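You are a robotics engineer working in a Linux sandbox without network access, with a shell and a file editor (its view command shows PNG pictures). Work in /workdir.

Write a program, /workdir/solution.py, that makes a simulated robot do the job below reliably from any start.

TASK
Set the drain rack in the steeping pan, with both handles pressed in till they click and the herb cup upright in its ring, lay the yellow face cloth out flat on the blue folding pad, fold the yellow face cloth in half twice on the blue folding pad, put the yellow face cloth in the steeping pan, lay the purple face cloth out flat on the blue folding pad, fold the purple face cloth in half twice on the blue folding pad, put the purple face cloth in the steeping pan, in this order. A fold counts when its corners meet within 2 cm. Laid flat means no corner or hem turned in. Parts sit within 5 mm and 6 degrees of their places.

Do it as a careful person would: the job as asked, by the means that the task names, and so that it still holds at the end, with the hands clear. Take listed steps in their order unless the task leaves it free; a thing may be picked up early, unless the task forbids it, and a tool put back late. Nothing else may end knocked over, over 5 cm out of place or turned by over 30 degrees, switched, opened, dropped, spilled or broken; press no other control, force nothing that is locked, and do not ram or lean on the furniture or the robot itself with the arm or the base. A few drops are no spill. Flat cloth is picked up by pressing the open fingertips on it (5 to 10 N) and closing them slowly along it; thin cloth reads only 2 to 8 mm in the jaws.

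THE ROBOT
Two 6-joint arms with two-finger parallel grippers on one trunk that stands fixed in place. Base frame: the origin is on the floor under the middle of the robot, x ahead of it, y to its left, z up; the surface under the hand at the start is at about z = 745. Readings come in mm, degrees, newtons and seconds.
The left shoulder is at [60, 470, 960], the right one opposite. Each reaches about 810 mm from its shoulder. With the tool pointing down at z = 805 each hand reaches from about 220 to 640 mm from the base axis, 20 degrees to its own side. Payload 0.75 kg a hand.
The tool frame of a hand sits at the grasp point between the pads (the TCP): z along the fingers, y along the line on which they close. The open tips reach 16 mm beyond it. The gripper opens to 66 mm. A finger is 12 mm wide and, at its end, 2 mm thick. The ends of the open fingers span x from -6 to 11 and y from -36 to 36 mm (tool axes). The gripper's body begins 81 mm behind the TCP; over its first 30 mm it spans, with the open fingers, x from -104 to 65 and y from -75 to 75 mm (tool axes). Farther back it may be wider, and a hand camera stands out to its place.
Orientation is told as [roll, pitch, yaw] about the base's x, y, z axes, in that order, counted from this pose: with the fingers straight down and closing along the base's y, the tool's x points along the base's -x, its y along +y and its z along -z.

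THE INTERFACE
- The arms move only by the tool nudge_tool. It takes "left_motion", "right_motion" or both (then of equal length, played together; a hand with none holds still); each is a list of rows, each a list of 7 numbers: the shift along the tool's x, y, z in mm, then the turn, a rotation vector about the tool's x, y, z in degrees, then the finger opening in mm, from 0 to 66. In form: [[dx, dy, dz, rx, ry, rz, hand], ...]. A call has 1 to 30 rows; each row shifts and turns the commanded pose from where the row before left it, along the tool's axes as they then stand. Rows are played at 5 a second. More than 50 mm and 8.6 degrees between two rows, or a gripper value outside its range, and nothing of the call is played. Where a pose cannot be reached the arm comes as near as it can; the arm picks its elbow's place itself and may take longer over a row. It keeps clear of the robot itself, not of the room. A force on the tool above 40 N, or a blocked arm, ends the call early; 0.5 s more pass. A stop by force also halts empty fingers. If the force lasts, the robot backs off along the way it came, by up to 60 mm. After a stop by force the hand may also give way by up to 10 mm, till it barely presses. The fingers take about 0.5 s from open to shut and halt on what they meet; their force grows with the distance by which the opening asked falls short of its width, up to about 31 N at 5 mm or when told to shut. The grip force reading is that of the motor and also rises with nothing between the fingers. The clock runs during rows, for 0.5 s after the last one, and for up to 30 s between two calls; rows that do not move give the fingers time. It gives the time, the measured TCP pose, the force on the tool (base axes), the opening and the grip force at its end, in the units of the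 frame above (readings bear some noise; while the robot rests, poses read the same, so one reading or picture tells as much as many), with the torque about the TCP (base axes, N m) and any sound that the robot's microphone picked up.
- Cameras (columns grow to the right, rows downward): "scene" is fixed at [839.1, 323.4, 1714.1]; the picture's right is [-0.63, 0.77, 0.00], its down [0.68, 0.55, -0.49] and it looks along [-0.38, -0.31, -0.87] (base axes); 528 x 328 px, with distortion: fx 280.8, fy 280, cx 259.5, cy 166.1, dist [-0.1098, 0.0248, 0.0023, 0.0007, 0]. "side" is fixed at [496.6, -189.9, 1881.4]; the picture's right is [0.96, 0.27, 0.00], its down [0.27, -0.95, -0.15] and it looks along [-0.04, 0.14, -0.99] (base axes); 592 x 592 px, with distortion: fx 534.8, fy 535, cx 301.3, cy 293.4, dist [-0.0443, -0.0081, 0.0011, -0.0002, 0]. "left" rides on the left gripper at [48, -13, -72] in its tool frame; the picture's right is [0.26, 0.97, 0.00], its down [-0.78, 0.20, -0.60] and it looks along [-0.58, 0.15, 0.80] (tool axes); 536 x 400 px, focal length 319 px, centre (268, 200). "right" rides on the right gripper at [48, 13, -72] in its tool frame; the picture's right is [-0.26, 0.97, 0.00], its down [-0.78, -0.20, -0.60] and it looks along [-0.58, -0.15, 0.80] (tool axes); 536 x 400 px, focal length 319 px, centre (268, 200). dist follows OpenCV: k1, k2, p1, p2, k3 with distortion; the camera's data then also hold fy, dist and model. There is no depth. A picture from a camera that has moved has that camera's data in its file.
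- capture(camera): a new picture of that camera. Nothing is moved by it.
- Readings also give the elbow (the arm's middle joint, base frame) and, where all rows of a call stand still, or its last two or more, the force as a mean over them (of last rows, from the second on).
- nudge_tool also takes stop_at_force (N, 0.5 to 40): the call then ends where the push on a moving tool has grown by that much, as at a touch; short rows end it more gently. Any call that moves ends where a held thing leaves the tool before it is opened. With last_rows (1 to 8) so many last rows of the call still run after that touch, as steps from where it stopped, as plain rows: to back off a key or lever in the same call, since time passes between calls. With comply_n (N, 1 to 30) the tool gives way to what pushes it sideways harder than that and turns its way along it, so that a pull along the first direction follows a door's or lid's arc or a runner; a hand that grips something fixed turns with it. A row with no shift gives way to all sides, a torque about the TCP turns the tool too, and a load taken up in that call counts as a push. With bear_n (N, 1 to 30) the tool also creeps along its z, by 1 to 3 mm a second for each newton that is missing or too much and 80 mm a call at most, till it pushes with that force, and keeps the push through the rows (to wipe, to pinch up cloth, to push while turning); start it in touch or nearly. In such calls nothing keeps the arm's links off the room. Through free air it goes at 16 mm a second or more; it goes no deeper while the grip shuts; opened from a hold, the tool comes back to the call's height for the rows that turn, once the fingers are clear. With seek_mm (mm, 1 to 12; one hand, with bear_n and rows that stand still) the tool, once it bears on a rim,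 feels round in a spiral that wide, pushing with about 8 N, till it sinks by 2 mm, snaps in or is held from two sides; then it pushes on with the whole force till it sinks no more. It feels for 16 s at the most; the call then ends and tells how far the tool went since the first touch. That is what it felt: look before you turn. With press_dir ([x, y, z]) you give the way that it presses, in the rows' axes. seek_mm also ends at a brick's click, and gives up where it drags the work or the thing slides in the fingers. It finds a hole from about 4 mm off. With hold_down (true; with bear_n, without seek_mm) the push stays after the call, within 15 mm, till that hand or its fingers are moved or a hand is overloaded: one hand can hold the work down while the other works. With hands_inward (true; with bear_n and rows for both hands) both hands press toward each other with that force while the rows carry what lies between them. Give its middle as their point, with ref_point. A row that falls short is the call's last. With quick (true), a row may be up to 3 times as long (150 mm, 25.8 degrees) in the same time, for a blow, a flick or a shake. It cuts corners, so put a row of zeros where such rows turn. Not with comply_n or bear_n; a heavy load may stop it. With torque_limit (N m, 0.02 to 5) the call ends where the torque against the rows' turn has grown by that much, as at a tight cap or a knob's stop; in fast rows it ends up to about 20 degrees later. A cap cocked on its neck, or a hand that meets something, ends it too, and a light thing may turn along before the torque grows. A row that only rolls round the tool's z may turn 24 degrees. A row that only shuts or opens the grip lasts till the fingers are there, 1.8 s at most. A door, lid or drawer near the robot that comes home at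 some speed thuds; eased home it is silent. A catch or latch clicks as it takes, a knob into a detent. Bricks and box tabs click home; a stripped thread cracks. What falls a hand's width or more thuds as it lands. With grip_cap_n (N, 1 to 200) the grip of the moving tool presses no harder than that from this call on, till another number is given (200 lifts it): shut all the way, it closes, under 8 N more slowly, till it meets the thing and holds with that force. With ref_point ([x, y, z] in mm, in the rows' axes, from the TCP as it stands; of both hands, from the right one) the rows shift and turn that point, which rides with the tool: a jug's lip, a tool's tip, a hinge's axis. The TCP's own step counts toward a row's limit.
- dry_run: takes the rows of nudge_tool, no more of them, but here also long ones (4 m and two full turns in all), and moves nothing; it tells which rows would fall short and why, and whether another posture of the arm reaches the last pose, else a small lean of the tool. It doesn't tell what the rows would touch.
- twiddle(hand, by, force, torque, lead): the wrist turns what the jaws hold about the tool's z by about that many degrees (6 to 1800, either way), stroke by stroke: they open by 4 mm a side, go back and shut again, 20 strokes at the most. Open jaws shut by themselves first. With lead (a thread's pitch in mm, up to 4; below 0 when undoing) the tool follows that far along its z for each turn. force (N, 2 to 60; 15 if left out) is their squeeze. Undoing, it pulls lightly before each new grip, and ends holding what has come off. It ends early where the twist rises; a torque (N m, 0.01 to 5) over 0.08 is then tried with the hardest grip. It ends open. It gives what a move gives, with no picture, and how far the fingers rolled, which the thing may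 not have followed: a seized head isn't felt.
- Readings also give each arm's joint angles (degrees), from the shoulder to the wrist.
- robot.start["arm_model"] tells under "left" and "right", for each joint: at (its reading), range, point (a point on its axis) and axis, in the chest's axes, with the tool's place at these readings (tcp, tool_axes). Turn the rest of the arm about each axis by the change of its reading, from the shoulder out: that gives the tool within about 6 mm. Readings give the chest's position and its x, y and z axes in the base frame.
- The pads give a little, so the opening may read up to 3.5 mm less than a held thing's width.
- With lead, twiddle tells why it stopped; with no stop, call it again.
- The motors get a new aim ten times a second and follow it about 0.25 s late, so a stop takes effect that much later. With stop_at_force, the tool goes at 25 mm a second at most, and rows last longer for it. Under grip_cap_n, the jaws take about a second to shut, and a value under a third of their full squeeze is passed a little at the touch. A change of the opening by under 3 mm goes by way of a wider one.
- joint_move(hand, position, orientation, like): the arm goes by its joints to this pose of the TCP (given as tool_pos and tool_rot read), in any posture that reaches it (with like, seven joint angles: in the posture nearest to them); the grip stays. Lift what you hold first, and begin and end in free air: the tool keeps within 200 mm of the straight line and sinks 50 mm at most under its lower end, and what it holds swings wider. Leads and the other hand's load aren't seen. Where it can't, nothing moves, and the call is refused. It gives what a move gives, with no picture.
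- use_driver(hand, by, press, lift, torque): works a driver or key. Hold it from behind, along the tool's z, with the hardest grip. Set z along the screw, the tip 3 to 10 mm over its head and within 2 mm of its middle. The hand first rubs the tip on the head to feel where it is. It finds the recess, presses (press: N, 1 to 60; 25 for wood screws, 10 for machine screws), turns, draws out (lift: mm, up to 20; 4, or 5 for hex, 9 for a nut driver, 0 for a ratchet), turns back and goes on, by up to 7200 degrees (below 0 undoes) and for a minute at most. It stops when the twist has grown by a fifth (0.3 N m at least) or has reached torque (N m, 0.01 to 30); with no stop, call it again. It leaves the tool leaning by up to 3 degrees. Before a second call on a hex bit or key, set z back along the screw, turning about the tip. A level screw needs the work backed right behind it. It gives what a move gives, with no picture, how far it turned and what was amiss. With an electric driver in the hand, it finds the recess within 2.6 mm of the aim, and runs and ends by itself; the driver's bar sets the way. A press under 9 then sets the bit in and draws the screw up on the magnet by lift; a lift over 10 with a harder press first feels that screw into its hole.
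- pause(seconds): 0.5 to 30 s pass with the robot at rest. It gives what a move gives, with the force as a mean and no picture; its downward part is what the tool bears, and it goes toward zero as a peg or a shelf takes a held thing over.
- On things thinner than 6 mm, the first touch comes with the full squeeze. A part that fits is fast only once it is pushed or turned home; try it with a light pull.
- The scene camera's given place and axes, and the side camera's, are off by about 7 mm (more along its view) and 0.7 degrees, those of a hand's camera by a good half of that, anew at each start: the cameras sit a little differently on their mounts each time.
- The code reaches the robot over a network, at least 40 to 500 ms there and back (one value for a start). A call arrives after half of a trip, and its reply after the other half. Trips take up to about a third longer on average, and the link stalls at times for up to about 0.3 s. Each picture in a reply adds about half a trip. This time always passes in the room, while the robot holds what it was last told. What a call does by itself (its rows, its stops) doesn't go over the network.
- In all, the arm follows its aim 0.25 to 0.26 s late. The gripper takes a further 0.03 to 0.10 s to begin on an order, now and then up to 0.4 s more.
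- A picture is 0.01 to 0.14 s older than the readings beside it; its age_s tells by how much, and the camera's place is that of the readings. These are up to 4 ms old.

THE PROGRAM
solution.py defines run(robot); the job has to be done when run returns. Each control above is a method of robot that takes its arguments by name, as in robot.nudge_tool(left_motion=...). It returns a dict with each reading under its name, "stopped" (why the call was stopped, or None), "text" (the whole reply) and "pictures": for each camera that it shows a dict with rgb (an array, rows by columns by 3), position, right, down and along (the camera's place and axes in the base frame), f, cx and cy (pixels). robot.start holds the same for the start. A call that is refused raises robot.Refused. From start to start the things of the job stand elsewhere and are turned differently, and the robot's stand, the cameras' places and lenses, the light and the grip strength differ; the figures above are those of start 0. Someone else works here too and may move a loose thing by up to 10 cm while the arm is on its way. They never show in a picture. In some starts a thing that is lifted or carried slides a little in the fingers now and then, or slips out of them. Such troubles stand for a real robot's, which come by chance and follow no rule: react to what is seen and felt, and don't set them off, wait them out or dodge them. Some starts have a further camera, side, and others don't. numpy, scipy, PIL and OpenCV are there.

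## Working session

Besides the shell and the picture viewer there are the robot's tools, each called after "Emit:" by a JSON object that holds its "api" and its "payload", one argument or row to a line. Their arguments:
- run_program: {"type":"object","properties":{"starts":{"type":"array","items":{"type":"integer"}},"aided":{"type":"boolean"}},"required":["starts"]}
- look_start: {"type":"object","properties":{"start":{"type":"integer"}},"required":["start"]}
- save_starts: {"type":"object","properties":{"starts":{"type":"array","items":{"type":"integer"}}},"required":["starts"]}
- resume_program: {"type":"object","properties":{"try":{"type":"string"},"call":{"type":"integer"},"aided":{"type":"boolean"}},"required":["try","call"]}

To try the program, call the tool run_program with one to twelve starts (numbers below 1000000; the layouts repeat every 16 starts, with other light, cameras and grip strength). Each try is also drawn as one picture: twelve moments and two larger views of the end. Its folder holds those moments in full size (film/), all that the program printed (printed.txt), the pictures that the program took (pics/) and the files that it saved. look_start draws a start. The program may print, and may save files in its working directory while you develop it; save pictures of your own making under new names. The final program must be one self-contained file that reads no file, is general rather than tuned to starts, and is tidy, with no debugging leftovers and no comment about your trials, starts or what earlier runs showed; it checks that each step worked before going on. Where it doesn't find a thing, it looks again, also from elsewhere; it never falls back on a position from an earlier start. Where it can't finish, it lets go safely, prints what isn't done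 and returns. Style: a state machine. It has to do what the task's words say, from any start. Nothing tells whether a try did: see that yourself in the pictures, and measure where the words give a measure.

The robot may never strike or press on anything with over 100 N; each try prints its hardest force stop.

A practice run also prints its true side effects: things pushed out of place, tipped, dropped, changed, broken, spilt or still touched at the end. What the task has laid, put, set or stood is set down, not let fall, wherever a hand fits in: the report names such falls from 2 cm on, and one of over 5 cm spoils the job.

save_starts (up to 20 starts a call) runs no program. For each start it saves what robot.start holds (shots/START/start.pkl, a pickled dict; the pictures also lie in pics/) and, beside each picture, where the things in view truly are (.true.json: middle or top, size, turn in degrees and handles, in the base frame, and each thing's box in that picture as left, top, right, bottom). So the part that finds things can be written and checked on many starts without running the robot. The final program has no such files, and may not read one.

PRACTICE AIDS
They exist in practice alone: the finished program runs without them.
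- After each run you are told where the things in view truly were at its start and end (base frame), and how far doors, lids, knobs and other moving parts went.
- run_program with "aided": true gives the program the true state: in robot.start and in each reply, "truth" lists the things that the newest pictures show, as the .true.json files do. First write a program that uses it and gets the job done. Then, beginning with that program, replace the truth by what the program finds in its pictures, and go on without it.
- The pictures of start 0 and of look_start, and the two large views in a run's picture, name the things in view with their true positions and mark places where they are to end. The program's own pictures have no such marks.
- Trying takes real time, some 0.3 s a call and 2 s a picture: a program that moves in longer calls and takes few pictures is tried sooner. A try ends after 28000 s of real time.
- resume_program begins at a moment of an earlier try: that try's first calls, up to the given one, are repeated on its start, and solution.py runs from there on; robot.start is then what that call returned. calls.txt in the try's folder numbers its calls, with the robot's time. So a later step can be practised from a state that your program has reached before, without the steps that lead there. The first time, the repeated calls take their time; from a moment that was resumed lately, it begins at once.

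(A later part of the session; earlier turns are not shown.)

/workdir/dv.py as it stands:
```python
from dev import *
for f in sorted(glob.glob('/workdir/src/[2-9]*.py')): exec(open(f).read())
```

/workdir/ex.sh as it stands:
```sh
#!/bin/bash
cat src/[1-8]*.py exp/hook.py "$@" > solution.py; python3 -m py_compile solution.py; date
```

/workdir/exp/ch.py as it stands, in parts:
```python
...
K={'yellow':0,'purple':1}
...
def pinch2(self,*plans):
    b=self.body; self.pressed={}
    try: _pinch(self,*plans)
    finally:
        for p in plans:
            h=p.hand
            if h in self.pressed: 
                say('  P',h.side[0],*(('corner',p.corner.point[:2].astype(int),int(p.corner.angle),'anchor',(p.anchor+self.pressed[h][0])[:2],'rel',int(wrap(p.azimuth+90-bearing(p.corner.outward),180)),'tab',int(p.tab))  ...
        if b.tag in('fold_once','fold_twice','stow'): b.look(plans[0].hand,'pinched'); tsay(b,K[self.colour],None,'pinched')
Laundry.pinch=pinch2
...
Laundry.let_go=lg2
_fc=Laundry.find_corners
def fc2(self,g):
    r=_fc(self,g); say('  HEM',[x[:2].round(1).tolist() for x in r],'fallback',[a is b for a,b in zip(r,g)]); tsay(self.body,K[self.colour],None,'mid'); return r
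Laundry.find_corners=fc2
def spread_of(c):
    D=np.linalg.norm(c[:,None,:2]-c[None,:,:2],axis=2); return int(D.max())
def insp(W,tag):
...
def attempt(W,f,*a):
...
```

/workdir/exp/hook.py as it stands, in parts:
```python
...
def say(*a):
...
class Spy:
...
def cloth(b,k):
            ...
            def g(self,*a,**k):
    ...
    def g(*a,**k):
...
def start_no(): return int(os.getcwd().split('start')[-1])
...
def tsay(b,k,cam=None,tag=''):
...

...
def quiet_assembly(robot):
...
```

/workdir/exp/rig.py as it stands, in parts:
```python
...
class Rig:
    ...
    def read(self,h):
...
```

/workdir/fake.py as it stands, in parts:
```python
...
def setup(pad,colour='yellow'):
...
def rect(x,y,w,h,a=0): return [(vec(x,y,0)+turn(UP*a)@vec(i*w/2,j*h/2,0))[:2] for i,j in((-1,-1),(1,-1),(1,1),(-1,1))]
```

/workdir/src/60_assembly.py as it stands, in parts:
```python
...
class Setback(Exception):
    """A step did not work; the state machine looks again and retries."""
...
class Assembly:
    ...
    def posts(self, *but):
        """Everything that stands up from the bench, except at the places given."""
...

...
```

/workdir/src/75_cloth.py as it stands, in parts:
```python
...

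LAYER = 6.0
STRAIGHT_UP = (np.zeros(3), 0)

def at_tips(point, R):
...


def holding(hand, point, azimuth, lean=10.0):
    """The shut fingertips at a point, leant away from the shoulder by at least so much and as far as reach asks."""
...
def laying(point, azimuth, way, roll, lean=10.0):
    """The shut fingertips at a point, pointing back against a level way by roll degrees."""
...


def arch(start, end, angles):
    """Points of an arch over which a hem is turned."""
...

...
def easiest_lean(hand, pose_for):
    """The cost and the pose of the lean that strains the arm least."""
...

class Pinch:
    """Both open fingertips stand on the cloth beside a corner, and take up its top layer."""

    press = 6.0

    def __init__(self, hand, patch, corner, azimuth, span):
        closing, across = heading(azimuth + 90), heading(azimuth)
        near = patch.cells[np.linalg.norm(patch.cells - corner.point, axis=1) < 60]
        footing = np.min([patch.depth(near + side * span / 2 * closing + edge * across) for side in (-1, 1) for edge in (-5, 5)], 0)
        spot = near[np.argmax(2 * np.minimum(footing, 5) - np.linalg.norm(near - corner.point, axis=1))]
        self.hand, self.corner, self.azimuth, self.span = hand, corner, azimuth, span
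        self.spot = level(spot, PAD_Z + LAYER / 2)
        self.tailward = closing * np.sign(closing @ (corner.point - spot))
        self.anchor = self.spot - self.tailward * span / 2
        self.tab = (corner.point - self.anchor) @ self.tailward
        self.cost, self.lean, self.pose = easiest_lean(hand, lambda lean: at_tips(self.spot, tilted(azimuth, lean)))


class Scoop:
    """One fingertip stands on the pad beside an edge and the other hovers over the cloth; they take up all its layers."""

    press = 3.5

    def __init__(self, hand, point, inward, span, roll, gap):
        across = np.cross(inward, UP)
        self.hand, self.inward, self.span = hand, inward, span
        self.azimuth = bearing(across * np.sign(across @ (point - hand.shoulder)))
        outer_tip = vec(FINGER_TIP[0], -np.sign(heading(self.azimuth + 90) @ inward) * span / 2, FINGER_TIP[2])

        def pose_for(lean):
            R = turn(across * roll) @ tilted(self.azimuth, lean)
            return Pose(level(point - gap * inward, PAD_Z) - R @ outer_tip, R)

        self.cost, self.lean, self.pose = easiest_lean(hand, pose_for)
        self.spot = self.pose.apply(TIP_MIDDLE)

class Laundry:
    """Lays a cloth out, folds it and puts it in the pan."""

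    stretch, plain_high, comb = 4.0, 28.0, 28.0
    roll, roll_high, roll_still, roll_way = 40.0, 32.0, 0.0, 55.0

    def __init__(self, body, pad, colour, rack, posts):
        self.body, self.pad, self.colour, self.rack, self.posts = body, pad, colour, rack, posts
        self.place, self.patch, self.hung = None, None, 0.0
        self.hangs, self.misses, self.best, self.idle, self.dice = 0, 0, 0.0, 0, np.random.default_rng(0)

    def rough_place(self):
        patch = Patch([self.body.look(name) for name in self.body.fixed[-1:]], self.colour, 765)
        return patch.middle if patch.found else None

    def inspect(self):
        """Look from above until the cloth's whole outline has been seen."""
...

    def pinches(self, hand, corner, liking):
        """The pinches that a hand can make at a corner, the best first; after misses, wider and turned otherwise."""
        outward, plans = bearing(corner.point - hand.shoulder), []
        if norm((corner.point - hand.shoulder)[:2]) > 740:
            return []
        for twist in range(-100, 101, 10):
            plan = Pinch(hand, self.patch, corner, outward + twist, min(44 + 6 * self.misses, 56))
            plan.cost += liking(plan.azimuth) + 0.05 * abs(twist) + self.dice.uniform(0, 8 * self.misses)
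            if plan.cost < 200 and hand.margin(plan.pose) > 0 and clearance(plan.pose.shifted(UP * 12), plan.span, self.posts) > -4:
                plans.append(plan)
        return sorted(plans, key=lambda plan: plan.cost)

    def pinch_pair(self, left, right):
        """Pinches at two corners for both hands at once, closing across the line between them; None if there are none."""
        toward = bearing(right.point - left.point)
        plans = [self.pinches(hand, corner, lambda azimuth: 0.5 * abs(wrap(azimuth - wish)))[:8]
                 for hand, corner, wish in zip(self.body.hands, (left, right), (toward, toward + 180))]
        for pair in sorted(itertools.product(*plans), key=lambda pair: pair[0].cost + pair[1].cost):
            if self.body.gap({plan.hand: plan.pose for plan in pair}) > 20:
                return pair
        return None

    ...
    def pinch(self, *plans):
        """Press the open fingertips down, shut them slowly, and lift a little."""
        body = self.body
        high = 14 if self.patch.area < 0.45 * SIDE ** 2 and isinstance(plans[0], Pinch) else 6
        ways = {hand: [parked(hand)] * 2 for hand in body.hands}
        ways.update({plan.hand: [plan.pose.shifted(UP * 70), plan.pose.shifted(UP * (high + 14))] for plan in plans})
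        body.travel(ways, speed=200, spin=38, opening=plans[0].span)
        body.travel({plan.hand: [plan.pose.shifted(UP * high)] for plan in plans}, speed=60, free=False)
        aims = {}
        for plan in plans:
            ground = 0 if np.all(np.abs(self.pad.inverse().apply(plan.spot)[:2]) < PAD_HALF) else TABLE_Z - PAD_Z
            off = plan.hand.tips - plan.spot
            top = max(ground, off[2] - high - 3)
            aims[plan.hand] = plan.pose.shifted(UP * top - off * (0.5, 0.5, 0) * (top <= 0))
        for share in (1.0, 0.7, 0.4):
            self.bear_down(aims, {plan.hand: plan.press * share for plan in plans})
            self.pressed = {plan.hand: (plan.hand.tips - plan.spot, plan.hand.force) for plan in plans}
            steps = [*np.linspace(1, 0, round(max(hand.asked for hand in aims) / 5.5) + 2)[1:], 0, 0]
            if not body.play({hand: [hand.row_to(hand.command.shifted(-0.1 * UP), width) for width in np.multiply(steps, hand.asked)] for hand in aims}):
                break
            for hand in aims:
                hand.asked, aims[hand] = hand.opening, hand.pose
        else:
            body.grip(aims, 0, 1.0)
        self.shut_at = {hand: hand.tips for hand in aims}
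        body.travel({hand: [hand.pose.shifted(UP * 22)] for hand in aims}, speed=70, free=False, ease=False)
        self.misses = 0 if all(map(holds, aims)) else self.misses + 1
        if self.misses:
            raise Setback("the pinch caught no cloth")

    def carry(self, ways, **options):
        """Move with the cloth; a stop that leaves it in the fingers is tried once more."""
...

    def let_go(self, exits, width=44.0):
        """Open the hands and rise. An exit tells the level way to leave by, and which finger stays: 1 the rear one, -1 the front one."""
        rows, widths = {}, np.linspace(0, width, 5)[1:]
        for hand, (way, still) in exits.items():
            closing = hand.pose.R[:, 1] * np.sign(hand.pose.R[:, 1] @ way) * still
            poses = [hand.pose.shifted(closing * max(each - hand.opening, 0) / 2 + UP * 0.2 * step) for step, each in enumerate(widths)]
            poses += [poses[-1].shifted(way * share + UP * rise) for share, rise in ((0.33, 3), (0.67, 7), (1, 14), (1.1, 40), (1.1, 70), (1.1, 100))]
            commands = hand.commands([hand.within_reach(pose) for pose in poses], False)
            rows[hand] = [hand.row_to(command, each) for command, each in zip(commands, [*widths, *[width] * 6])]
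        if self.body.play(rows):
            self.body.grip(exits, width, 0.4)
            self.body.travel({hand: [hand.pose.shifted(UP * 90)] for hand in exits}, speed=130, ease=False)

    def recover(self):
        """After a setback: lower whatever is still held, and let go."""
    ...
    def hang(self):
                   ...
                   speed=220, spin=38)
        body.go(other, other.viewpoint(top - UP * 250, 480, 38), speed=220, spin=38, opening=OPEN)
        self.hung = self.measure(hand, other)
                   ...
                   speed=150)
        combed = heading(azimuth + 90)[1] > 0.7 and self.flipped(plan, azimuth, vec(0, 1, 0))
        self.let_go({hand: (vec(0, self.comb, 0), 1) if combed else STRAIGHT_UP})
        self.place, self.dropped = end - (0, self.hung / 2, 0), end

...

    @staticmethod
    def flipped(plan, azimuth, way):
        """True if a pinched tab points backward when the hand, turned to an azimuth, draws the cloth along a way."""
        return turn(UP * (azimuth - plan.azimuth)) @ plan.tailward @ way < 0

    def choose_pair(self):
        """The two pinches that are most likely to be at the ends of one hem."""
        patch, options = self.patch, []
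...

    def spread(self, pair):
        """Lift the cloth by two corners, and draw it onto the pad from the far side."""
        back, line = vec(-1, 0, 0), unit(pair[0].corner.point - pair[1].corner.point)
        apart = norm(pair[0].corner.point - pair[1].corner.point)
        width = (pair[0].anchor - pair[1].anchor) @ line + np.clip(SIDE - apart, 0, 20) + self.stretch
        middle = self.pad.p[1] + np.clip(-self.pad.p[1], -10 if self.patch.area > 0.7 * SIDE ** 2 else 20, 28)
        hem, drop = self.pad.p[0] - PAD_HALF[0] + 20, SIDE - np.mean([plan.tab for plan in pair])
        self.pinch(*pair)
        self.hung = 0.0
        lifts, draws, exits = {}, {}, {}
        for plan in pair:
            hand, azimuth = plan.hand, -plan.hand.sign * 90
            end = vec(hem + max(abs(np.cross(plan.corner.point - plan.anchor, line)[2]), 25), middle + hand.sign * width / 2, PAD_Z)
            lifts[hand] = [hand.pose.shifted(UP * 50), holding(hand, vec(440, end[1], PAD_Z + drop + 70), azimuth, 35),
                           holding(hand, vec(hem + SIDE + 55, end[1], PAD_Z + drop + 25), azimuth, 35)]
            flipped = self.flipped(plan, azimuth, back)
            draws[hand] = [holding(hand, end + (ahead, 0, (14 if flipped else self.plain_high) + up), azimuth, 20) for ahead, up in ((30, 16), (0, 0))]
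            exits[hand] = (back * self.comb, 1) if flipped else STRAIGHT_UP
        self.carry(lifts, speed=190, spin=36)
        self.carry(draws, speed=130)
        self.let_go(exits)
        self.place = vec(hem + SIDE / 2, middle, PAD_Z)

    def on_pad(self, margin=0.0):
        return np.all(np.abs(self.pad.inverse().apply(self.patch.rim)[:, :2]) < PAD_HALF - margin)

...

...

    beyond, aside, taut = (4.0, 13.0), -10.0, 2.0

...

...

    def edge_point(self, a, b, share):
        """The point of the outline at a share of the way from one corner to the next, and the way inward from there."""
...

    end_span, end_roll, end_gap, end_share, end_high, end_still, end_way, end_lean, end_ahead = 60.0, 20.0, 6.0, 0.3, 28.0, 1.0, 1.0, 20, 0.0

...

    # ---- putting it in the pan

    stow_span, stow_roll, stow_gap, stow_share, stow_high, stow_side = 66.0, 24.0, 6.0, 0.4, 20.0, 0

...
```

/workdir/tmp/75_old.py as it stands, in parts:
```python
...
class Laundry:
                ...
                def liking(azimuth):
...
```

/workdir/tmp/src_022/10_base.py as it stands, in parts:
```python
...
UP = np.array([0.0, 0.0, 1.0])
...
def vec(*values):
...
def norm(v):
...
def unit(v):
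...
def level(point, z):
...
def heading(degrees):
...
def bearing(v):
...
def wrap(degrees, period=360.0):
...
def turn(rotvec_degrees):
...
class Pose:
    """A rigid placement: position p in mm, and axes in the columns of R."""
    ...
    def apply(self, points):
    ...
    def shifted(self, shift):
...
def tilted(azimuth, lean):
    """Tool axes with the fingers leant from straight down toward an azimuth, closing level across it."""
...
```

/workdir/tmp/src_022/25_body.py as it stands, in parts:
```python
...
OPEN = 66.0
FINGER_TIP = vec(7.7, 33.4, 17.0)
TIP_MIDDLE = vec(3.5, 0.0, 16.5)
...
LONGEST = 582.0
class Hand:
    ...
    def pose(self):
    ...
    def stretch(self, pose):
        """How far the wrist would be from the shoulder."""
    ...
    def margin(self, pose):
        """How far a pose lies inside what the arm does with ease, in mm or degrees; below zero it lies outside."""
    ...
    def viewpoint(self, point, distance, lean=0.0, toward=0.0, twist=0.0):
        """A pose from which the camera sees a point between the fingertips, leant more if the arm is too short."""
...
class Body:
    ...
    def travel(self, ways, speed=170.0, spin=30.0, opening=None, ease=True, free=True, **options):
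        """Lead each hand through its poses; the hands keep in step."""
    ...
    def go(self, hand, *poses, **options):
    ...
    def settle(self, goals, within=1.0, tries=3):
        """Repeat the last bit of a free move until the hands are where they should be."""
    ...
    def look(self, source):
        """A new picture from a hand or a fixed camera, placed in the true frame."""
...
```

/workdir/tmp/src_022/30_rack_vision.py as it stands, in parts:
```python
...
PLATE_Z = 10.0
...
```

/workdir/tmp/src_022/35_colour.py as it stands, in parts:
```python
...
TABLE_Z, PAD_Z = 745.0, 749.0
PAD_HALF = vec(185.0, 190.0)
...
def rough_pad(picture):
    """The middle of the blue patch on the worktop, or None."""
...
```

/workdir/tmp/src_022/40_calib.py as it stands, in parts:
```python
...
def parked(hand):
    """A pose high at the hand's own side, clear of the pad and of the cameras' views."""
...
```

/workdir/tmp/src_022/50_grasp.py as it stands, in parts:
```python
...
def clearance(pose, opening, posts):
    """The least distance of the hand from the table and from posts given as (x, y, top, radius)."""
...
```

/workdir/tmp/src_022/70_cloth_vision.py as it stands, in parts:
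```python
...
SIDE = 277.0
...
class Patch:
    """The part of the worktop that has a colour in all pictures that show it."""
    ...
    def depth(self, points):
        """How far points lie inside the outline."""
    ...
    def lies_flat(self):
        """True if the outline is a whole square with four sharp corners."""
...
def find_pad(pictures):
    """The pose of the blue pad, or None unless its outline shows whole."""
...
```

View /workdir/tmp/a.png

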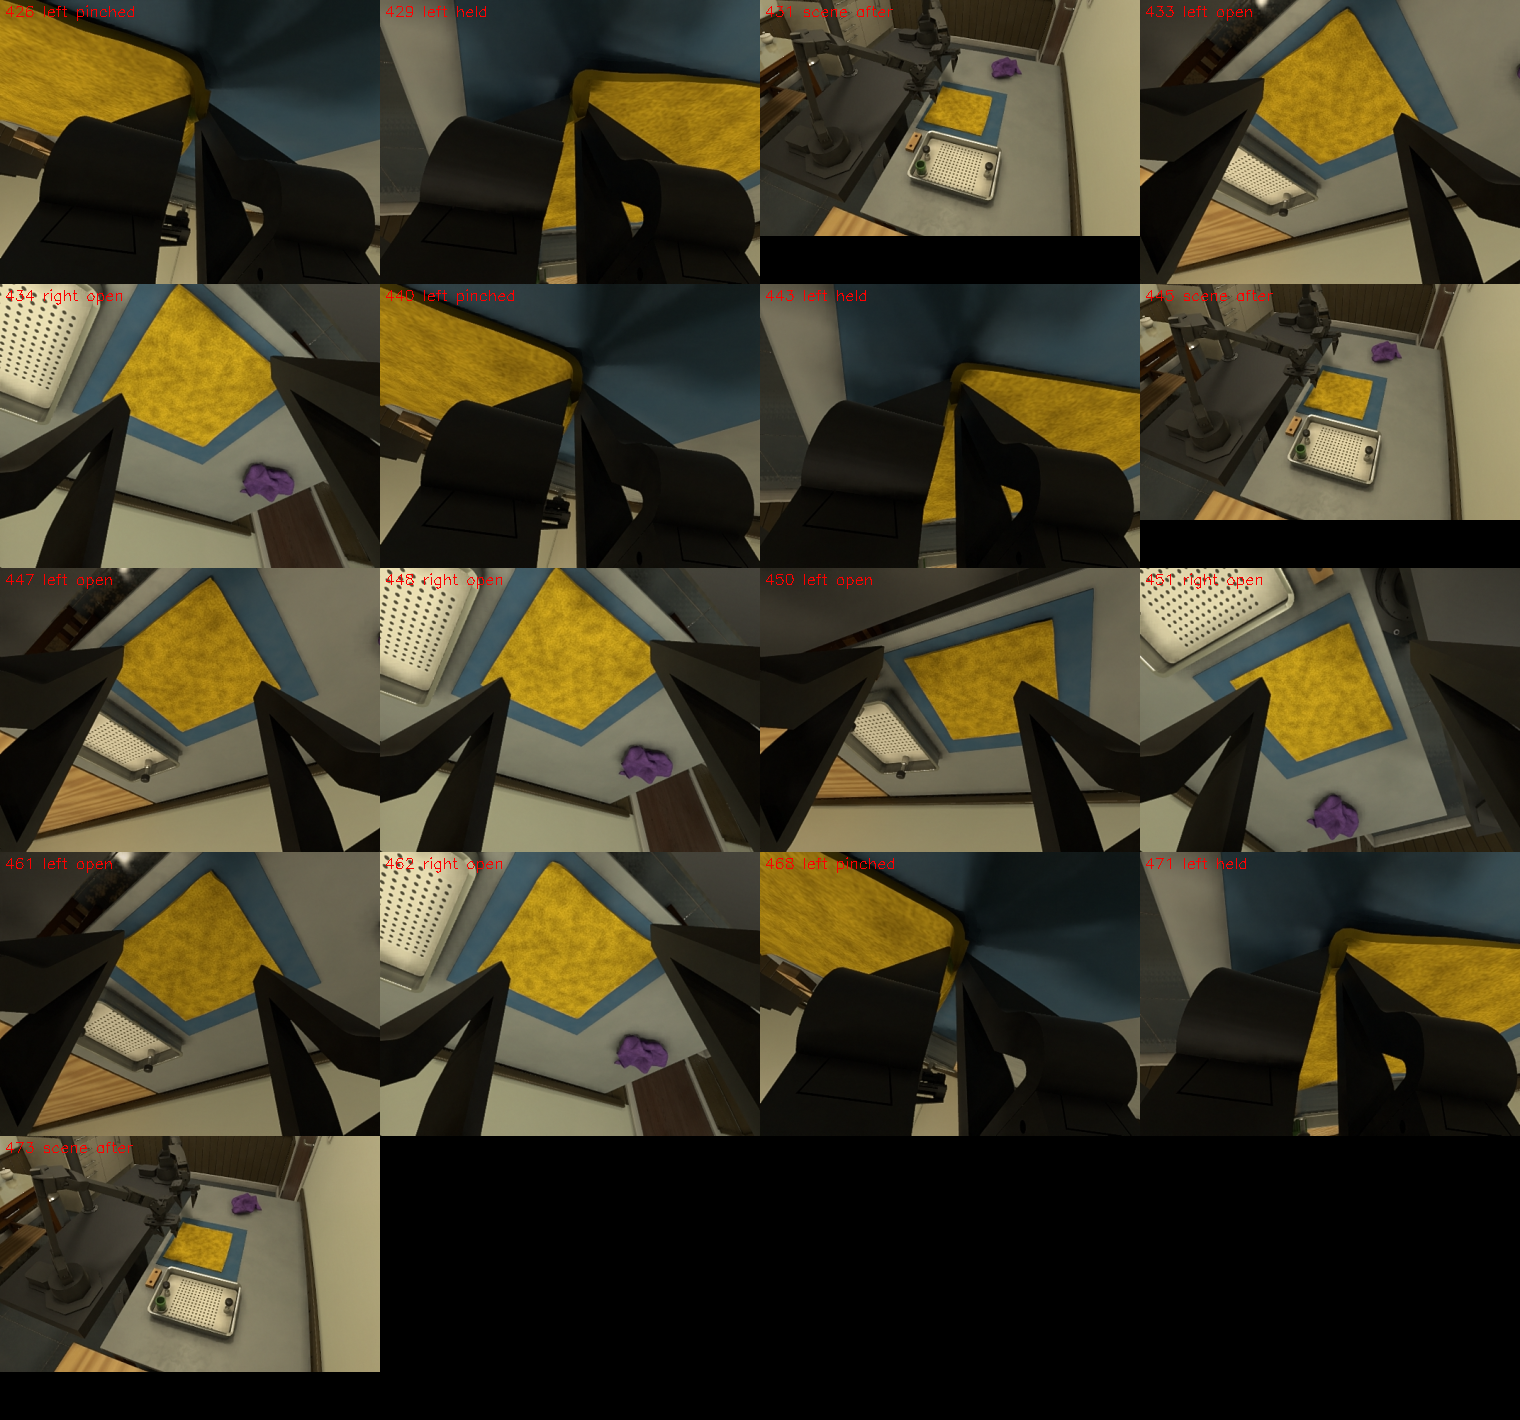

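```bash
cd /workdir
python3 - <<'E'
p='src/75_cloth.py'; s=open(p).read()
def rep(a,b):
    global s
    assert s.count(a)==1,(s.count(a),a); s=s.replace(a,b)
def between(a,b,new):
    global s
    i=s.index(a); j=s.index(b,i) if b else len(s); s=s[:i]+new+s[j:]
rep("LAYER = 6.0\n","LAYER, FLAP = 6.0, 26.0\n")
between("class Pinch:","class Laundry:",'''class Pinch:
    """A way to take up cloth: the outer fingertip stands at a point, the inner one a span farther in and raised by a roll."""

    def __init__(self, hand, point, inward, span, roll, press):
        across = np.cross(inward, UP)
        self.hand, self.inward, self.span, self.press = hand, inward, span, press
        self.azimuth = bearing(across * np.sign(across @ (point - hand.shoulder)))
        outer_tip = vec(FINGER_TIP[0], -np.sign(heading(self.azimuth + 90) @ inward) * span / 2, FINGER_TIP[2])

        def pose_for(lean):
            R = turn(across * roll) @ tilted(self.azimuth, lean)
            return Pose(level(point, PAD_Z) - R @ outer_tip, R)

        self.cost, self.lean, self.pose = easiest_lean(hand, pose_for)
        self.spot = self.pose.apply(TIP_MIDDLE)


class CornerPinch(Pinch):
    """A pinch beside a corner: over the hem if the outer fingertip finds the ground there, else on top of the cloth."""

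    def __init__(self, hand, patch, corner, azimuth, span, over_hem):
        across, inward = heading(azimuth), heading(azimuth + 90)
        inward = -inward * np.sign(inward @ corner.outward)
        spots = patch.cells[np.linalg.norm(patch.cells - corner.point, axis=1) < 60]
        outer, inner = (np.array([patch.depth(spots + side * span / 2 * inward + edge * across) for edge in (-5, 5)]) for side in (-1, 1))
        footing = np.minimum(inner.min(0), 10) - np.abs(outer.max(0) + 6) if over_hem else np.minimum(np.minimum(inner, outer).min(0), 5)
        best = np.argmax(2 * footing - np.linalg.norm(spots - corner.point, axis=1))
        super().__init__(hand, spots[best] - span / 2 * inward, inward, span, 5 * over_hem, 6.0)
        self.corner, self.over_hem = corner, over_hem
        self.anchor = self.spot if over_hem else self.spot + inward * span / 2
        self.tab = FLAP if over_hem else (self.anchor - corner.point) @ inward


''')
rep("""    stretch, plain_high, comb = 4.0, 28.0, 28.0
    roll, roll_high, roll_still, roll_way = 40.0, 32.0, 0.0, 55.0

""","")
between("    def pinches(","    def pinch_pair(",'''    def allows(self, plan):
        return plan.cost < 200 and plan.hand.margin(plan.pose) > 0 and clearance(plan.pose.shifted(UP * 12), plan.span, self.posts) > -4

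    def pinches(self, hand, corner, liking):
        """The pinches that a hand can make at a corner, the best first; after misses, of the other kind and turned otherwise."""
        outward, plans = bearing(corner.point - hand.shoulder), []
        if norm((corner.point - hand.shoulder)[:2]) > 740:
            return []
        for twist in range(-85, 86, 10):
            plan = CornerPinch(hand, self.patch, corner, outward + twist, min(44 + 4 * self.misses, 56), self.misses % 2 == 0)
            plan.cost += liking(plan.azimuth) + 0.05 * abs(twist) + self.dice.uniform(0, 8 * self.misses)
            plans.append(plan)
        return sorted(filter(self.allows, plans), key=lambda plan: plan.cost)

''')
rep("high = 14 if self.patch.area < 0.45 * SIDE ** 2 and isinstance(plans[0], Pinch) else 6","high = 16 if self.patch.area < 0.45 * SIDE ** 2 and isinstance(plans[0], CornerPinch) else 6")
rep("def let_go(self, exits, width=44.0):","def let_go(self, exits, width=58.0):")
rep("""        combed = heading(azimuth + 90)[1] > 0.7 and self.flipped(plan, azimuth, vec(0, 1, 0))
        self.let_go({hand: (vec(0, self.comb, 0), 1) if combed else STRAIGHT_UP})
""","""        self.let_go({hand: self.exit_for(plan, azimuth, vec(0, 1, 0))})
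""")
between("    @staticmethod\n    def flipped","    def choose_pair",'''    @staticmethod
    def exit_for(plan, azimuth, way):
        """A long tab that points backward, when the hand draws the cloth along a way, is stroked out."""
        backward = turn(UP * (azimuth - plan.azimuth)) @ plan.inward @ way > 0.7
        return (28 * way, 1) if backward and not plan.over_hem else STRAIGHT_UP

''')
between("    def spread(","    def on_pad(",'''    def spread(self, pair):
        """Lift the cloth by two corners, and draw it onto the pad from the far side."""
        line = pair[0].corner.point - pair[1].corner.point
        width = (pair[0].anchor - pair[1].anchor) @ unit(line) + np.clip(SIDE - norm(line), 0, 20) + 2
        middle = self.pad.p[1] + np.clip(15 - self.pad.p[1], 0 if self.patch.area > 0.7 * SIDE ** 2 else 20, 25)
        hem = np.clip(300, self.pad.p[0] - PAD_HALF[0] + 16, self.pad.p[0] - PAD_HALF[0] + 30)
        drop = SIDE - np.mean([plan.tab for plan in pair])
        self.pinch(*pair)
        self.hung = 0.0
        lifts, draws, exits = {}, {}, {}
        for plan in pair:
            hand, azimuth = plan.hand, -plan.hand.sign * 90
            exits[hand] = self.exit_for(plan, azimuth, vec(-1, 0, 0))
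            end = vec(hem + np.clip(plan.tab, FLAP, 40), middle + hand.sign * width / 2, PAD_Z + 13)
            lifts[hand] = [hand.pose.shifted(UP * 50), holding(hand, vec(440, end[1], PAD_Z + drop + 70), azimuth, 35),
                           holding(hand, vec(hem + SIDE + 55, end[1], PAD_Z + drop + 25), azimuth, 35)]
            draws[hand] = [holding(hand, end + step, azimuth, 20) for step in ((30, 0, 16), (0, 0, 0))]
        self.carry(lifts, speed=190, spin=36)
        self.carry(draws, speed=130)
        self.let_go(exits)
        self.place = vec(hem + SIDE / 2, middle, PAD_Z)

''')
between("    beyond, aside, taut","    def edge_point(",'''    f1_span, f1_roll, f1_high, f1_aside, f1_slide, f1_inset = 44.0, 12.0, 19.0, -4.0, 5.0, 16.0

    def set_down(self, ways, exits):
        self.carry(ways, speed=90, spin=30, free=False)
        self.body.settle({hand: way[-1] for hand, way in ways.items()}, 1.5, 2)
        self.let_go(exits)

    def hem_pinch(self, hand, corner, along, inward):
        """A pinch over a straight hem beside its corner, as square to the hem as reach allows."""
        plans = []
        for skew, roll in itertools.product(range(0, 41, 5), (self.f1_roll, 5.0)):
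            way = math.cos(math.radians(skew)) * inward + math.sin(math.radians(skew)) * along
            gap = 6 + 0.1 * skew
            plan = Pinch(hand, corner + (self.f1_inset - 0.2 * skew) * along - gap * way, way, self.f1_span, roll, 5.5)
            plan.cost += 0.6 * skew - roll
            plan.skew, plan.roll = skew, roll
            plans.append(plan)
        best = min(filter(self.allows, plans), key=lambda plan: plan.cost, default=None)
        if best is None:
            raise Setback("the far corners are out of reach")
        return best

    def fold_once(self):
        """Lay the far hem on the near one, a little toward the right: the second fold pushes it back."""
        near_right, far_right, far_left, near_left = (corner.point for corner in self.patch.quad())
        leftward = unit(near_left + far_left - near_right - far_right)
        back = np.cross(UP, leftward)
        corners = ((self.body.left, far_left, near_left), (self.body.right, far_right, near_right))
        plans = [self.hem_pinch(hand, far, -hand.sign * leftward, back) for hand, far, _ in corners]
        self.pinch(*plans)
        ways, aside = {}, (near_left + near_right - far_left - far_right) @ leftward / 2 + self.f1_aside
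        for plan, (hand, _, near) in zip(plans, corners):
            shut = self.shut_at[hand]
            end = shut + back * ((near - shut) @ back - self.f1_slide - FLAP) + leftward * (aside + hand.sign)
            points = arch(shut, level(end, PAD_Z + self.f1_high), (45, 80, 115, 140, 162, 180))
            square = bearing(-hand.sign * leftward)
            azimuths = square + wrap(plan.azimuth - square) * vec(1, 0.6, 0.2, 0, 0, 0)
            ways[hand] = [holding(hand, point, azimuth, 20) for point, azimuth in zip(points, azimuths)]
        self.set_down(ways, {hand: STRAIGHT_UP for hand in ways})
        self.place = (near_left + near_right) / 2 - back * SIDE / 4

''')
between("    end_span, end_roll","    # ---- putting it",'''    f2_span, f2_roll, f2_gap, f2_press, f2_share, f2_high, f2_still, f2_flap = 60.0, 20.0, 6.0, 3.5, 0.45, 30.0, 1.0, 36.0

    def find_corner(self, hand, guess):
        """Where a corner that lies on the pad is, seen by a hand that is near it."""
        patch = Patch([self.body.look(hand)], self.colour, PAD_Z + LAYER)
        found = [corner.point for corner in patch.corners if norm(corner.point - guess) < 40] if patch.found else []
        return min(found, key=lambda point: norm(point - guess), default=guess)

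    def fold_twice(self):
        """Draw the strip to where the left hand reaches all of it, and lay its left end on the right one."""
        body, hand, quad = self.body, self.body.left, self.patch.quad()
        point, inward = self.edge_point(quad[2], quad[3], 1 - self.f2_share)
        plan = Pinch(hand, point - self.f2_gap * inward, inward, self.f2_span, self.f2_roll, self.f2_press)
        self.pinch(plan)
        fixed, moved, shut = quad[0].point, quad[3].point, self.shut_at[hand]
        way = unit(fixed - moved)
        beside = (shut - moved) @ np.cross(UP, way)
        draw = -way * np.clip(-85 - fixed[1], 0, 130)
        other = body.right.viewpoint(fixed + draw + (15, 15, 0), 300, -5)
        self.carry({hand: [at_tips(shut + draw + UP * 24, plan.pose.R)]}, speed=70, free=False)
        body.go(body.right, other, speed=220, spin=38)
        fixed = self.find_corner(body.right, fixed + draw)
        body.go(body.right, parked(body.right), speed=220, spin=38)
        way = unit((fixed - moved - draw) * (1, 1, 0))
        end = level(fixed + np.cross(UP, way) * beside - way * self.f2_flap, PAD_Z + self.f2_high)
        poses = []
        for point in arch(shut + draw, end, (35, 65, 90, 115, 140, 162, 180)):
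            options = [laying(point, bearing(way) + 90, way, -roll, 20) for roll in range(10, 57, 2)]
            poses.append(next((pose for pose in options if hand.stretch(pose) < LONGEST - 12), options[-1]))
        self.fixed = fixed
        self.set_down({hand: poses}, {hand: (way, self.f2_still)})
        self.place = fixed + (np.cross(UP, way) - way) * SIDE / 4

''')
between("    stow_span, stow_roll",None,'''    st_span, st_roll, st_gap, st_press, st_share, st_high, st_lay = 66.0, 24.0, 6.0, 3.5, 0.4, 20.0, 24.0

    def stow(self, below):
        """Take the folded cloth by its open end and lay it on the rack."""
        hand, quad = self.body.right, self.patch.quad()
        point, inward = self.edge_point(quad[0], quad[1], self.st_share)
        plan = Pinch(hand, point - self.st_gap * inward, inward, self.st_span, self.st_roll, self.st_press)
        self.pinch(plan)
        middle = np.mean([corner.point for corner in quad], 0)
        swing = turn(UP * wrap(bearing(self.rack.R[:, 0]) - plan.azimuth, 90))
        floor, way = level(self.rack.p, PAD_Z + PLATE_Z + below), swing @ inward
        last = floor + swing @ ((plan.spot - middle) * (1, 1, 0)) + way * 8 + UP * self.st_high
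        drop, high = SIDE / 2 - 15, PAD_Z + SIDE / 2 + 110
        first, R = level(last + way * 105, floor[2]), swing @ turn(np.cross(inward, UP) * (self.st_lay - self.st_roll)) @ plan.pose.R
        self.carry({hand: [at_tips(level(hand.tips + inward * 25, PAD_Z + drop), plan.pose.R), at_tips(level(hand.tips + inward * 35, high), plan.pose.R),
                           at_tips(level(first, high), R), at_tips(first + UP * (drop + 15), R)]}, speed=110)
        self.carry({hand: [at_tips(level(last + way * 45, floor[2] + 0.6 * drop), R), at_tips(last, R)]}, speed=70, free=False)
        self.let_go({hand: STRAIGHT_UP}, 62)
        self.place = floor
''')
open(p,'w').write(s)

p='exp/ch.py'; s=open(p).read()
between("                say('  P',","        if b.tag in('fold_once'","""                say('  P',h.side[0],*(('corner',p.corner.point[:2].astype(int),int(p.corner.angle),'neat',int(10*p.corner.neatness),'hem',int(p.over_hem),'rel',int(wrap(p.azimuth+90-bearing(p.corner.outward),180)),'tab',int(p.tab)) if isinstance(p,CornerPinch) else ('scoop','skew',getattr(p,'skew',0),'roll',getattr(p,'roll',0))),'spot',p.spot[:2],'az',int(p.azimuth),'span',int(p.span),'lean',p.lean,'off',self.pressed[h][0],'F',self.pressed[h][1].round(),'shut',self.shut_at[h]-p.spot,'jaw',h.opening)
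""")
between("_fc=Laundry.find_corners","def spread_of","""_fc=Laundry.find_corner
def fc2(self,h,g):
    r=_fc(self,h,g); say('  HEM',r[:2],'guess',g[:2]); tsay(self.body,K[self.colour],None,'mid'); return r
Laundry.find_corner=fc2
""")
open(p,'w').write(s)
E
cat > exp/c7.py <<'E'
F1=[dict(f1_aside=0,f1_high=19),dict(f1_aside=-8,f1_high=19),dict(f1_aside=0,f1_high=25,f1_span=50,f1_roll=15),dict(f1_aside=-8,f1_high=16,f1_span=38,f1_roll=10)]
F2=[dict(),dict(f2_still=0,f2_high=35),dict(f2_span=48,f2_roll=16,f2_press=5,f2_flap=32),dict(f2_span=48,f2_roll=16,f2_press=5,f2_still=0,f2_high=33,f2_flap=32,f2_share=.3),dict(f2_span=54,f2_roll=30,f2_press=5,f2_gap=4,f2_flap=32)]
ST=[dict(),dict(st_roll=36,st_press=5,st_gap=4),dict(st_roll=18,st_press=5,st_high=30),dict(st_roll=48,st_press=5,st_gap=3,st_high=26)]
def closeups(W,tag):
    b=W.body; h=b.right; b.tag=tag; c=level(W.fixed+(20,20,0),770)
    for lean,toward in((0,0),(30,-40)):
        b.go(h,h.viewpoint(c,220,lean,toward),speed=220,spin=38,opening=OPEN); b.look(h)
    b.tag=''
def run(robot):
    try:
        b,A=quiet_assembly(robot); b.tag=''
        rough=rough_pad(b.look('scene'))
        b.travel({h:[h.viewpoint(rough,520,12)] for h in b.hands},speed=220,spin=38,opening=OPEN)
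        pad=find_pad([b.look(h) for h in b.hands]); say('pad',pad and pad.p); pad=pad or Pose(rough,np.eye(3))
        n=start_no(); cycle=0; place=None; colour=('yellow','purple')[n%2]
        while time.time()-b.robot.t0<2500:
            cycle+=1; i,j,k=(n+cycle)%4,(n+cycle)%5,(n//4+cycle)%4
            W=Laundry(b,pad,colour,A.rack,A.posts()); W.place=place
            for v in(F1[i],F2[j],ST[k]): W.__dict__.update(v)
            say('== cloth',colour,'v1','ABCD'[i],'v2','abcde'[j],'v3','wxyz'[k])
            try:
                for m in range(12):
                    p=insp(W,'open')
                    if p.lies_flat() and W.on_pad(-3) and abs(wrap(bearing(p.quad()[2].point-p.quad()[1].point)-90))<12: break
                    attempt(W,W.work_open)
                else: say('NOT FLAT'); continue
                say('FLAT after',m)
                if not attempt(W,W.fold_once): continue
                insp(W,'fold1')
                if not attempt(W,W.fold_twice): continue
                closeups(W,'close2'); insp(W,'fold2')
                W.rack=Pose(vec(400,-10,PAD_Z),turn(UP*90))
                if not attempt(W,W.stow,-10): continue
                insp(W,'stowed')
            except Setback as e: say('SB',e); W.recover()
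            except Exception: say(traceback.format_exc()[-500:]); W.recover()
            finally: place=W.place
    except Exception: say(traceback.format_exc()[-700:])
E
./ex.sh exp/ch.py exp/c7.py; sed -n '41,70p' fake.py
cat > tmp/f2.py <<'E'
from fake import *
exec(open('/workdir/exp/c7.py').read().split('def run')[0])
op=Laundry.pinch
def pp(self,*pl): self.desc+=' '.join(f"az{p.azimuth:.0f} ln{p.lean} sk{getattr(p,'skew','')} r{getattr(p,'roll','')}" for p in pl); op(self,*pl)
Laundry.pinch=pp
ol=Laundry.let_go
def ll(self,ex,*a): self.desc+=' tilt'+str([int(np.degrees(np.arccos(-h.pose.R[2,2]))) for h in ex]); ol(self,ex,*a)
Laundry.let_go=ll
for pad in((495,5),(445,55),(445,-95)):
  for v in(0,3):
    f,b,W=setup(pad); px,py=pad; my=py+np.clip(15-py,0,25); nx=np.clip(300,px-169,px-155); W.__dict__.update(F1[v]); W.__dict__.update(F2[v]); W.__dict__.update(ST[v])
    def do(name,poly,fn):
        f.poly=poly; W.place=vec(*np.mean(poly,0),749); W.desc=''; n=f.n
        try: W.inspect(); t1=f.t; f.stat={}; t=time.time(); fn()
        except Setback as e: print('SETBACK',e)
        print(pad,v,name,f'{f.t-t1:.0f}s',W.desc,{k:(v[0],v[1]-n) for k,v in f.stat.items()})
    import time
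    if v==0: do('square',rect(nx+137,my,275,275,5),W.work_open)
    do('fold1',rect(nx+137,my,275,275,0),W.fold_once)
    if v==0: do('fold2',rect(nx+69,my,137,275,0),W.fold_twice); f.stat={}; closeups(W,''); print(f.stat)
    do('stow',rect(nx+69,-15,137,140,0),lambda:W.stow(0))
E
timeout 500 ./py tmp/f2.py
```

```text
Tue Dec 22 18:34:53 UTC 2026
        d['rgb']=im; return {'pictures':{camera:d},'text':''}
def setup(pad,colour='yellow'):
    f=Fake(pad,colour); b=Body(f); f.body=b
    for h in b.hands: h.friction*=0.01; h.droop*=0; h.learn=lambda:None; b.reset(h,parked(h))
    rack=Pose(f.pad+vec(50,-335,0),turn(UP*90)); 
    posts=[(*rack.apply(s+SEATED_TOP),14) for s in SOCKETS]+[(*rack.apply(RING+UP*46),18)]+[(*p,5) for p in rack.apply(rectangle(RIM_INNER+4,RIM_Z-PAD_Z,8)[0])]
    f.posts=posts
    return f,b,Laundry(b,Pose(f.pad,np.eye(3)),colour,rack,posts)
def rect(x,y,w,h,a=0): return [(vec(x,y,0)+turn(UP*a)@vec(i*w/2,j*h/2,0))[:2] for i,j in((-1,-1),(1,-1),(1,1),(-1,1))]
(495, 5) 0 square 24s az-75 ln32 sk r az58 ln36 sk r tilt[19, 20] {'gap': (88, 10), 'margin': (-3, 10), 'clear': (-6, 7)}
(495, 5) 0 fold1 21s az-60 ln36 sk30 r12.0 az50 ln36 sk40 r12.0 tilt[19, 19] {'gap': (80, 9), 'margin': (-1, 9), 'clear': (-5, 6)}
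(495, 5) 0 fold2 29s az0 ln12 sk r tilt[24] {'gap': (149, 13), 'margin': (-4, 7), 'clear': (1, 6)}
{'gap': (-83, 35), 'margin': (-3, 35), 'clear': (86, 35)}
(495, 5) 0 stow 27s az-0 ln12 sk r tilt[26] {'gap': (144, 2), 'margin': (-3, 7), 'clear': (1, 6)}
(495, 5) 3 fold1 21s az-60 ln36 sk30 r10 az50 ln36 sk40 r10 tilt[20, 19] {'gap': (83, 9), 'margin': (-1, 9), 'clear': (-5, 6)}
(495, 5) 3 stow 28s az-0 ln12 sk r tilt[26] {'gap': (143, 2), 'margin': (-2, 7), 'clear': (-4, 6)}
(445, 55) 0 square 24s az-84 ln16 sk r az63 ln36 sk r tilt[20, 19] {'gap': (86, 10), 'margin': (-9, 10), 'clear': (-6, 7)}
(445, 55) 0 fold1 21s az-85 ln36 sk5 r12.0 az60 ln36 sk30 r12.0 tilt[19, 20] {'gap': (78, 9), 'margin': (-7, 9), 'clear': (-5, 6)}
(445, 55) 0 fold2 28s az0 ln12 sk r tilt[22] {'gap': (137, 2), 'margin': (-10, 7), 'clear': (2, 6)}
{'gap': (-74, 35), 'margin': (14, 35), 'clear': (72, 36)}
(445, 55) 0 stow 26s az-0 ln12 sk r tilt[26] {'gap': (120, 2), 'margin': (-7, 6), 'clear': (1, 6)}
(445, 55) 3 fold1 21s az-85 ln36 sk5 r10 az60 ln36 sk30 r10 tilt[19, 20] {'gap': (79, 9), 'margin': (-7, 9), 'clear': (-5, 6)}
(445, 55) 3 stow 27s az-0 ln12 sk r tilt[26] {'gap': (119, 2), 'margin': (-12, 7), 'clear': (-4, 6)}
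(445, -95) 0 square 24s az-74 ln36 sk r az83 ln28 sk r tilt[19, 19] {'gap': (87, 10), 'margin': (-10, 10), 'clear': (-6, 7)}
(445, -95) 0 fold1 21s az-55 ln36 sk35 r12.0 az85 ln36 sk5 r12.0 tilt[19, 19] {'gap': (79, 9), 'margin': (-8, 9), 'clear': (-5, 6)}
(445, -95) 0 fold2 29s az0 ln12 sk r tilt[22] {'gap': (130, 2), 'margin': (-6, 9), 'clear': (1, 6)}
{'gap': (-74, 35), 'margin': (11, 36), 'clear': (86, 36)}
(445, -95) 0 stow 28s az-0 ln12 sk r tilt[26] {'gap': (120, 2), 'margin': (-7, 6), 'clear': (1, 6)}
(445, -95) 3 fold1 21s az-55 ln36 sk35 r10 az85 ln32 sk5 r10 tilt[19, 19] {'gap': (80, 9), 'margin': (-9, 10), 'clear': (-5, 6)}
(445, -95) 3 stow 29s az-0 ln12 sk r tilt[26] {'gap': (119, 2), 'margin': (-12, 7), 'clear': (-4, 6)}
```

```bash
cd /workdir; python3 - <<'E'
p='exp/c7.py'; s=open(p).read()
s=s.replace("f1_span=38,f1_roll=10","f1_span=36,f1_roll=5,f1_slide=7")
s=s.replace("    for lean,toward in((0,0)","    b.go(b.left,parked(b.left),speed=220,spin=38,opening=OPEN)\n    for lean,toward in((0,0)")
open(p,'w').write(s)
E
./ex.sh exp/ch.py exp/c7.py; timeout 500 ./py tmp/f2.py | grep -E "^\{|fold1"
```

```text
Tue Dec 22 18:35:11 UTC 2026
(495, 5) 0 fold1 21s az-60 ln36 sk30 r12.0 az50 ln36 sk40 r12.0 tilt[19, 19] {'gap': (80, 9), 'margin': (-1, 9), 'clear': (-5, 6)}
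{'gap': (176, 35), 'margin': (17, 37), 'clear': (86, 36)}
(495, 5) 3 fold1 21s az-65 ln36 sk25 r5 az60 ln36 sk30 r5 tilt[19, 19] {'gap': (80, 9), 'margin': (-1, 9), 'clear': (-5, 6)}
(445, 55) 0 fold1 21s az-85 ln36 sk5 r12.0 az60 ln36 sk30 r12.0 tilt[19, 20] {'gap': (78, 9), 'margin': (-7, 9), 'clear': (-5, 6)}
{'gap': (186, 35), 'margin': (17, 37), 'clear': (72, 37)}
(445, 55) 3 fold1 21s az-90 ln32 sk0 r5 az65 ln36 sk25 r5 tilt[20, 19] {'gap': (77, 9), 'margin': (-7, 9), 'clear': (-5, 6)}
(445, -95) 0 fold1 21s az-55 ln36 sk35 r12.0 az85 ln36 sk5 r12.0 tilt[19, 19] {'gap': (79, 9), 'margin': (-8, 9), 'clear': (-5, 6)}
{'gap': (184, 35), 'margin': (17, 37), 'clear': (86, 37)}
(445, -95) 3 fold1 21s az-65 ln36 sk25 r5 az90 ln28 sk0 r5 tilt[19, 19] {'gap': (77, 9), 'margin': (-9, 10), 'clear': (-5, 6)}
```

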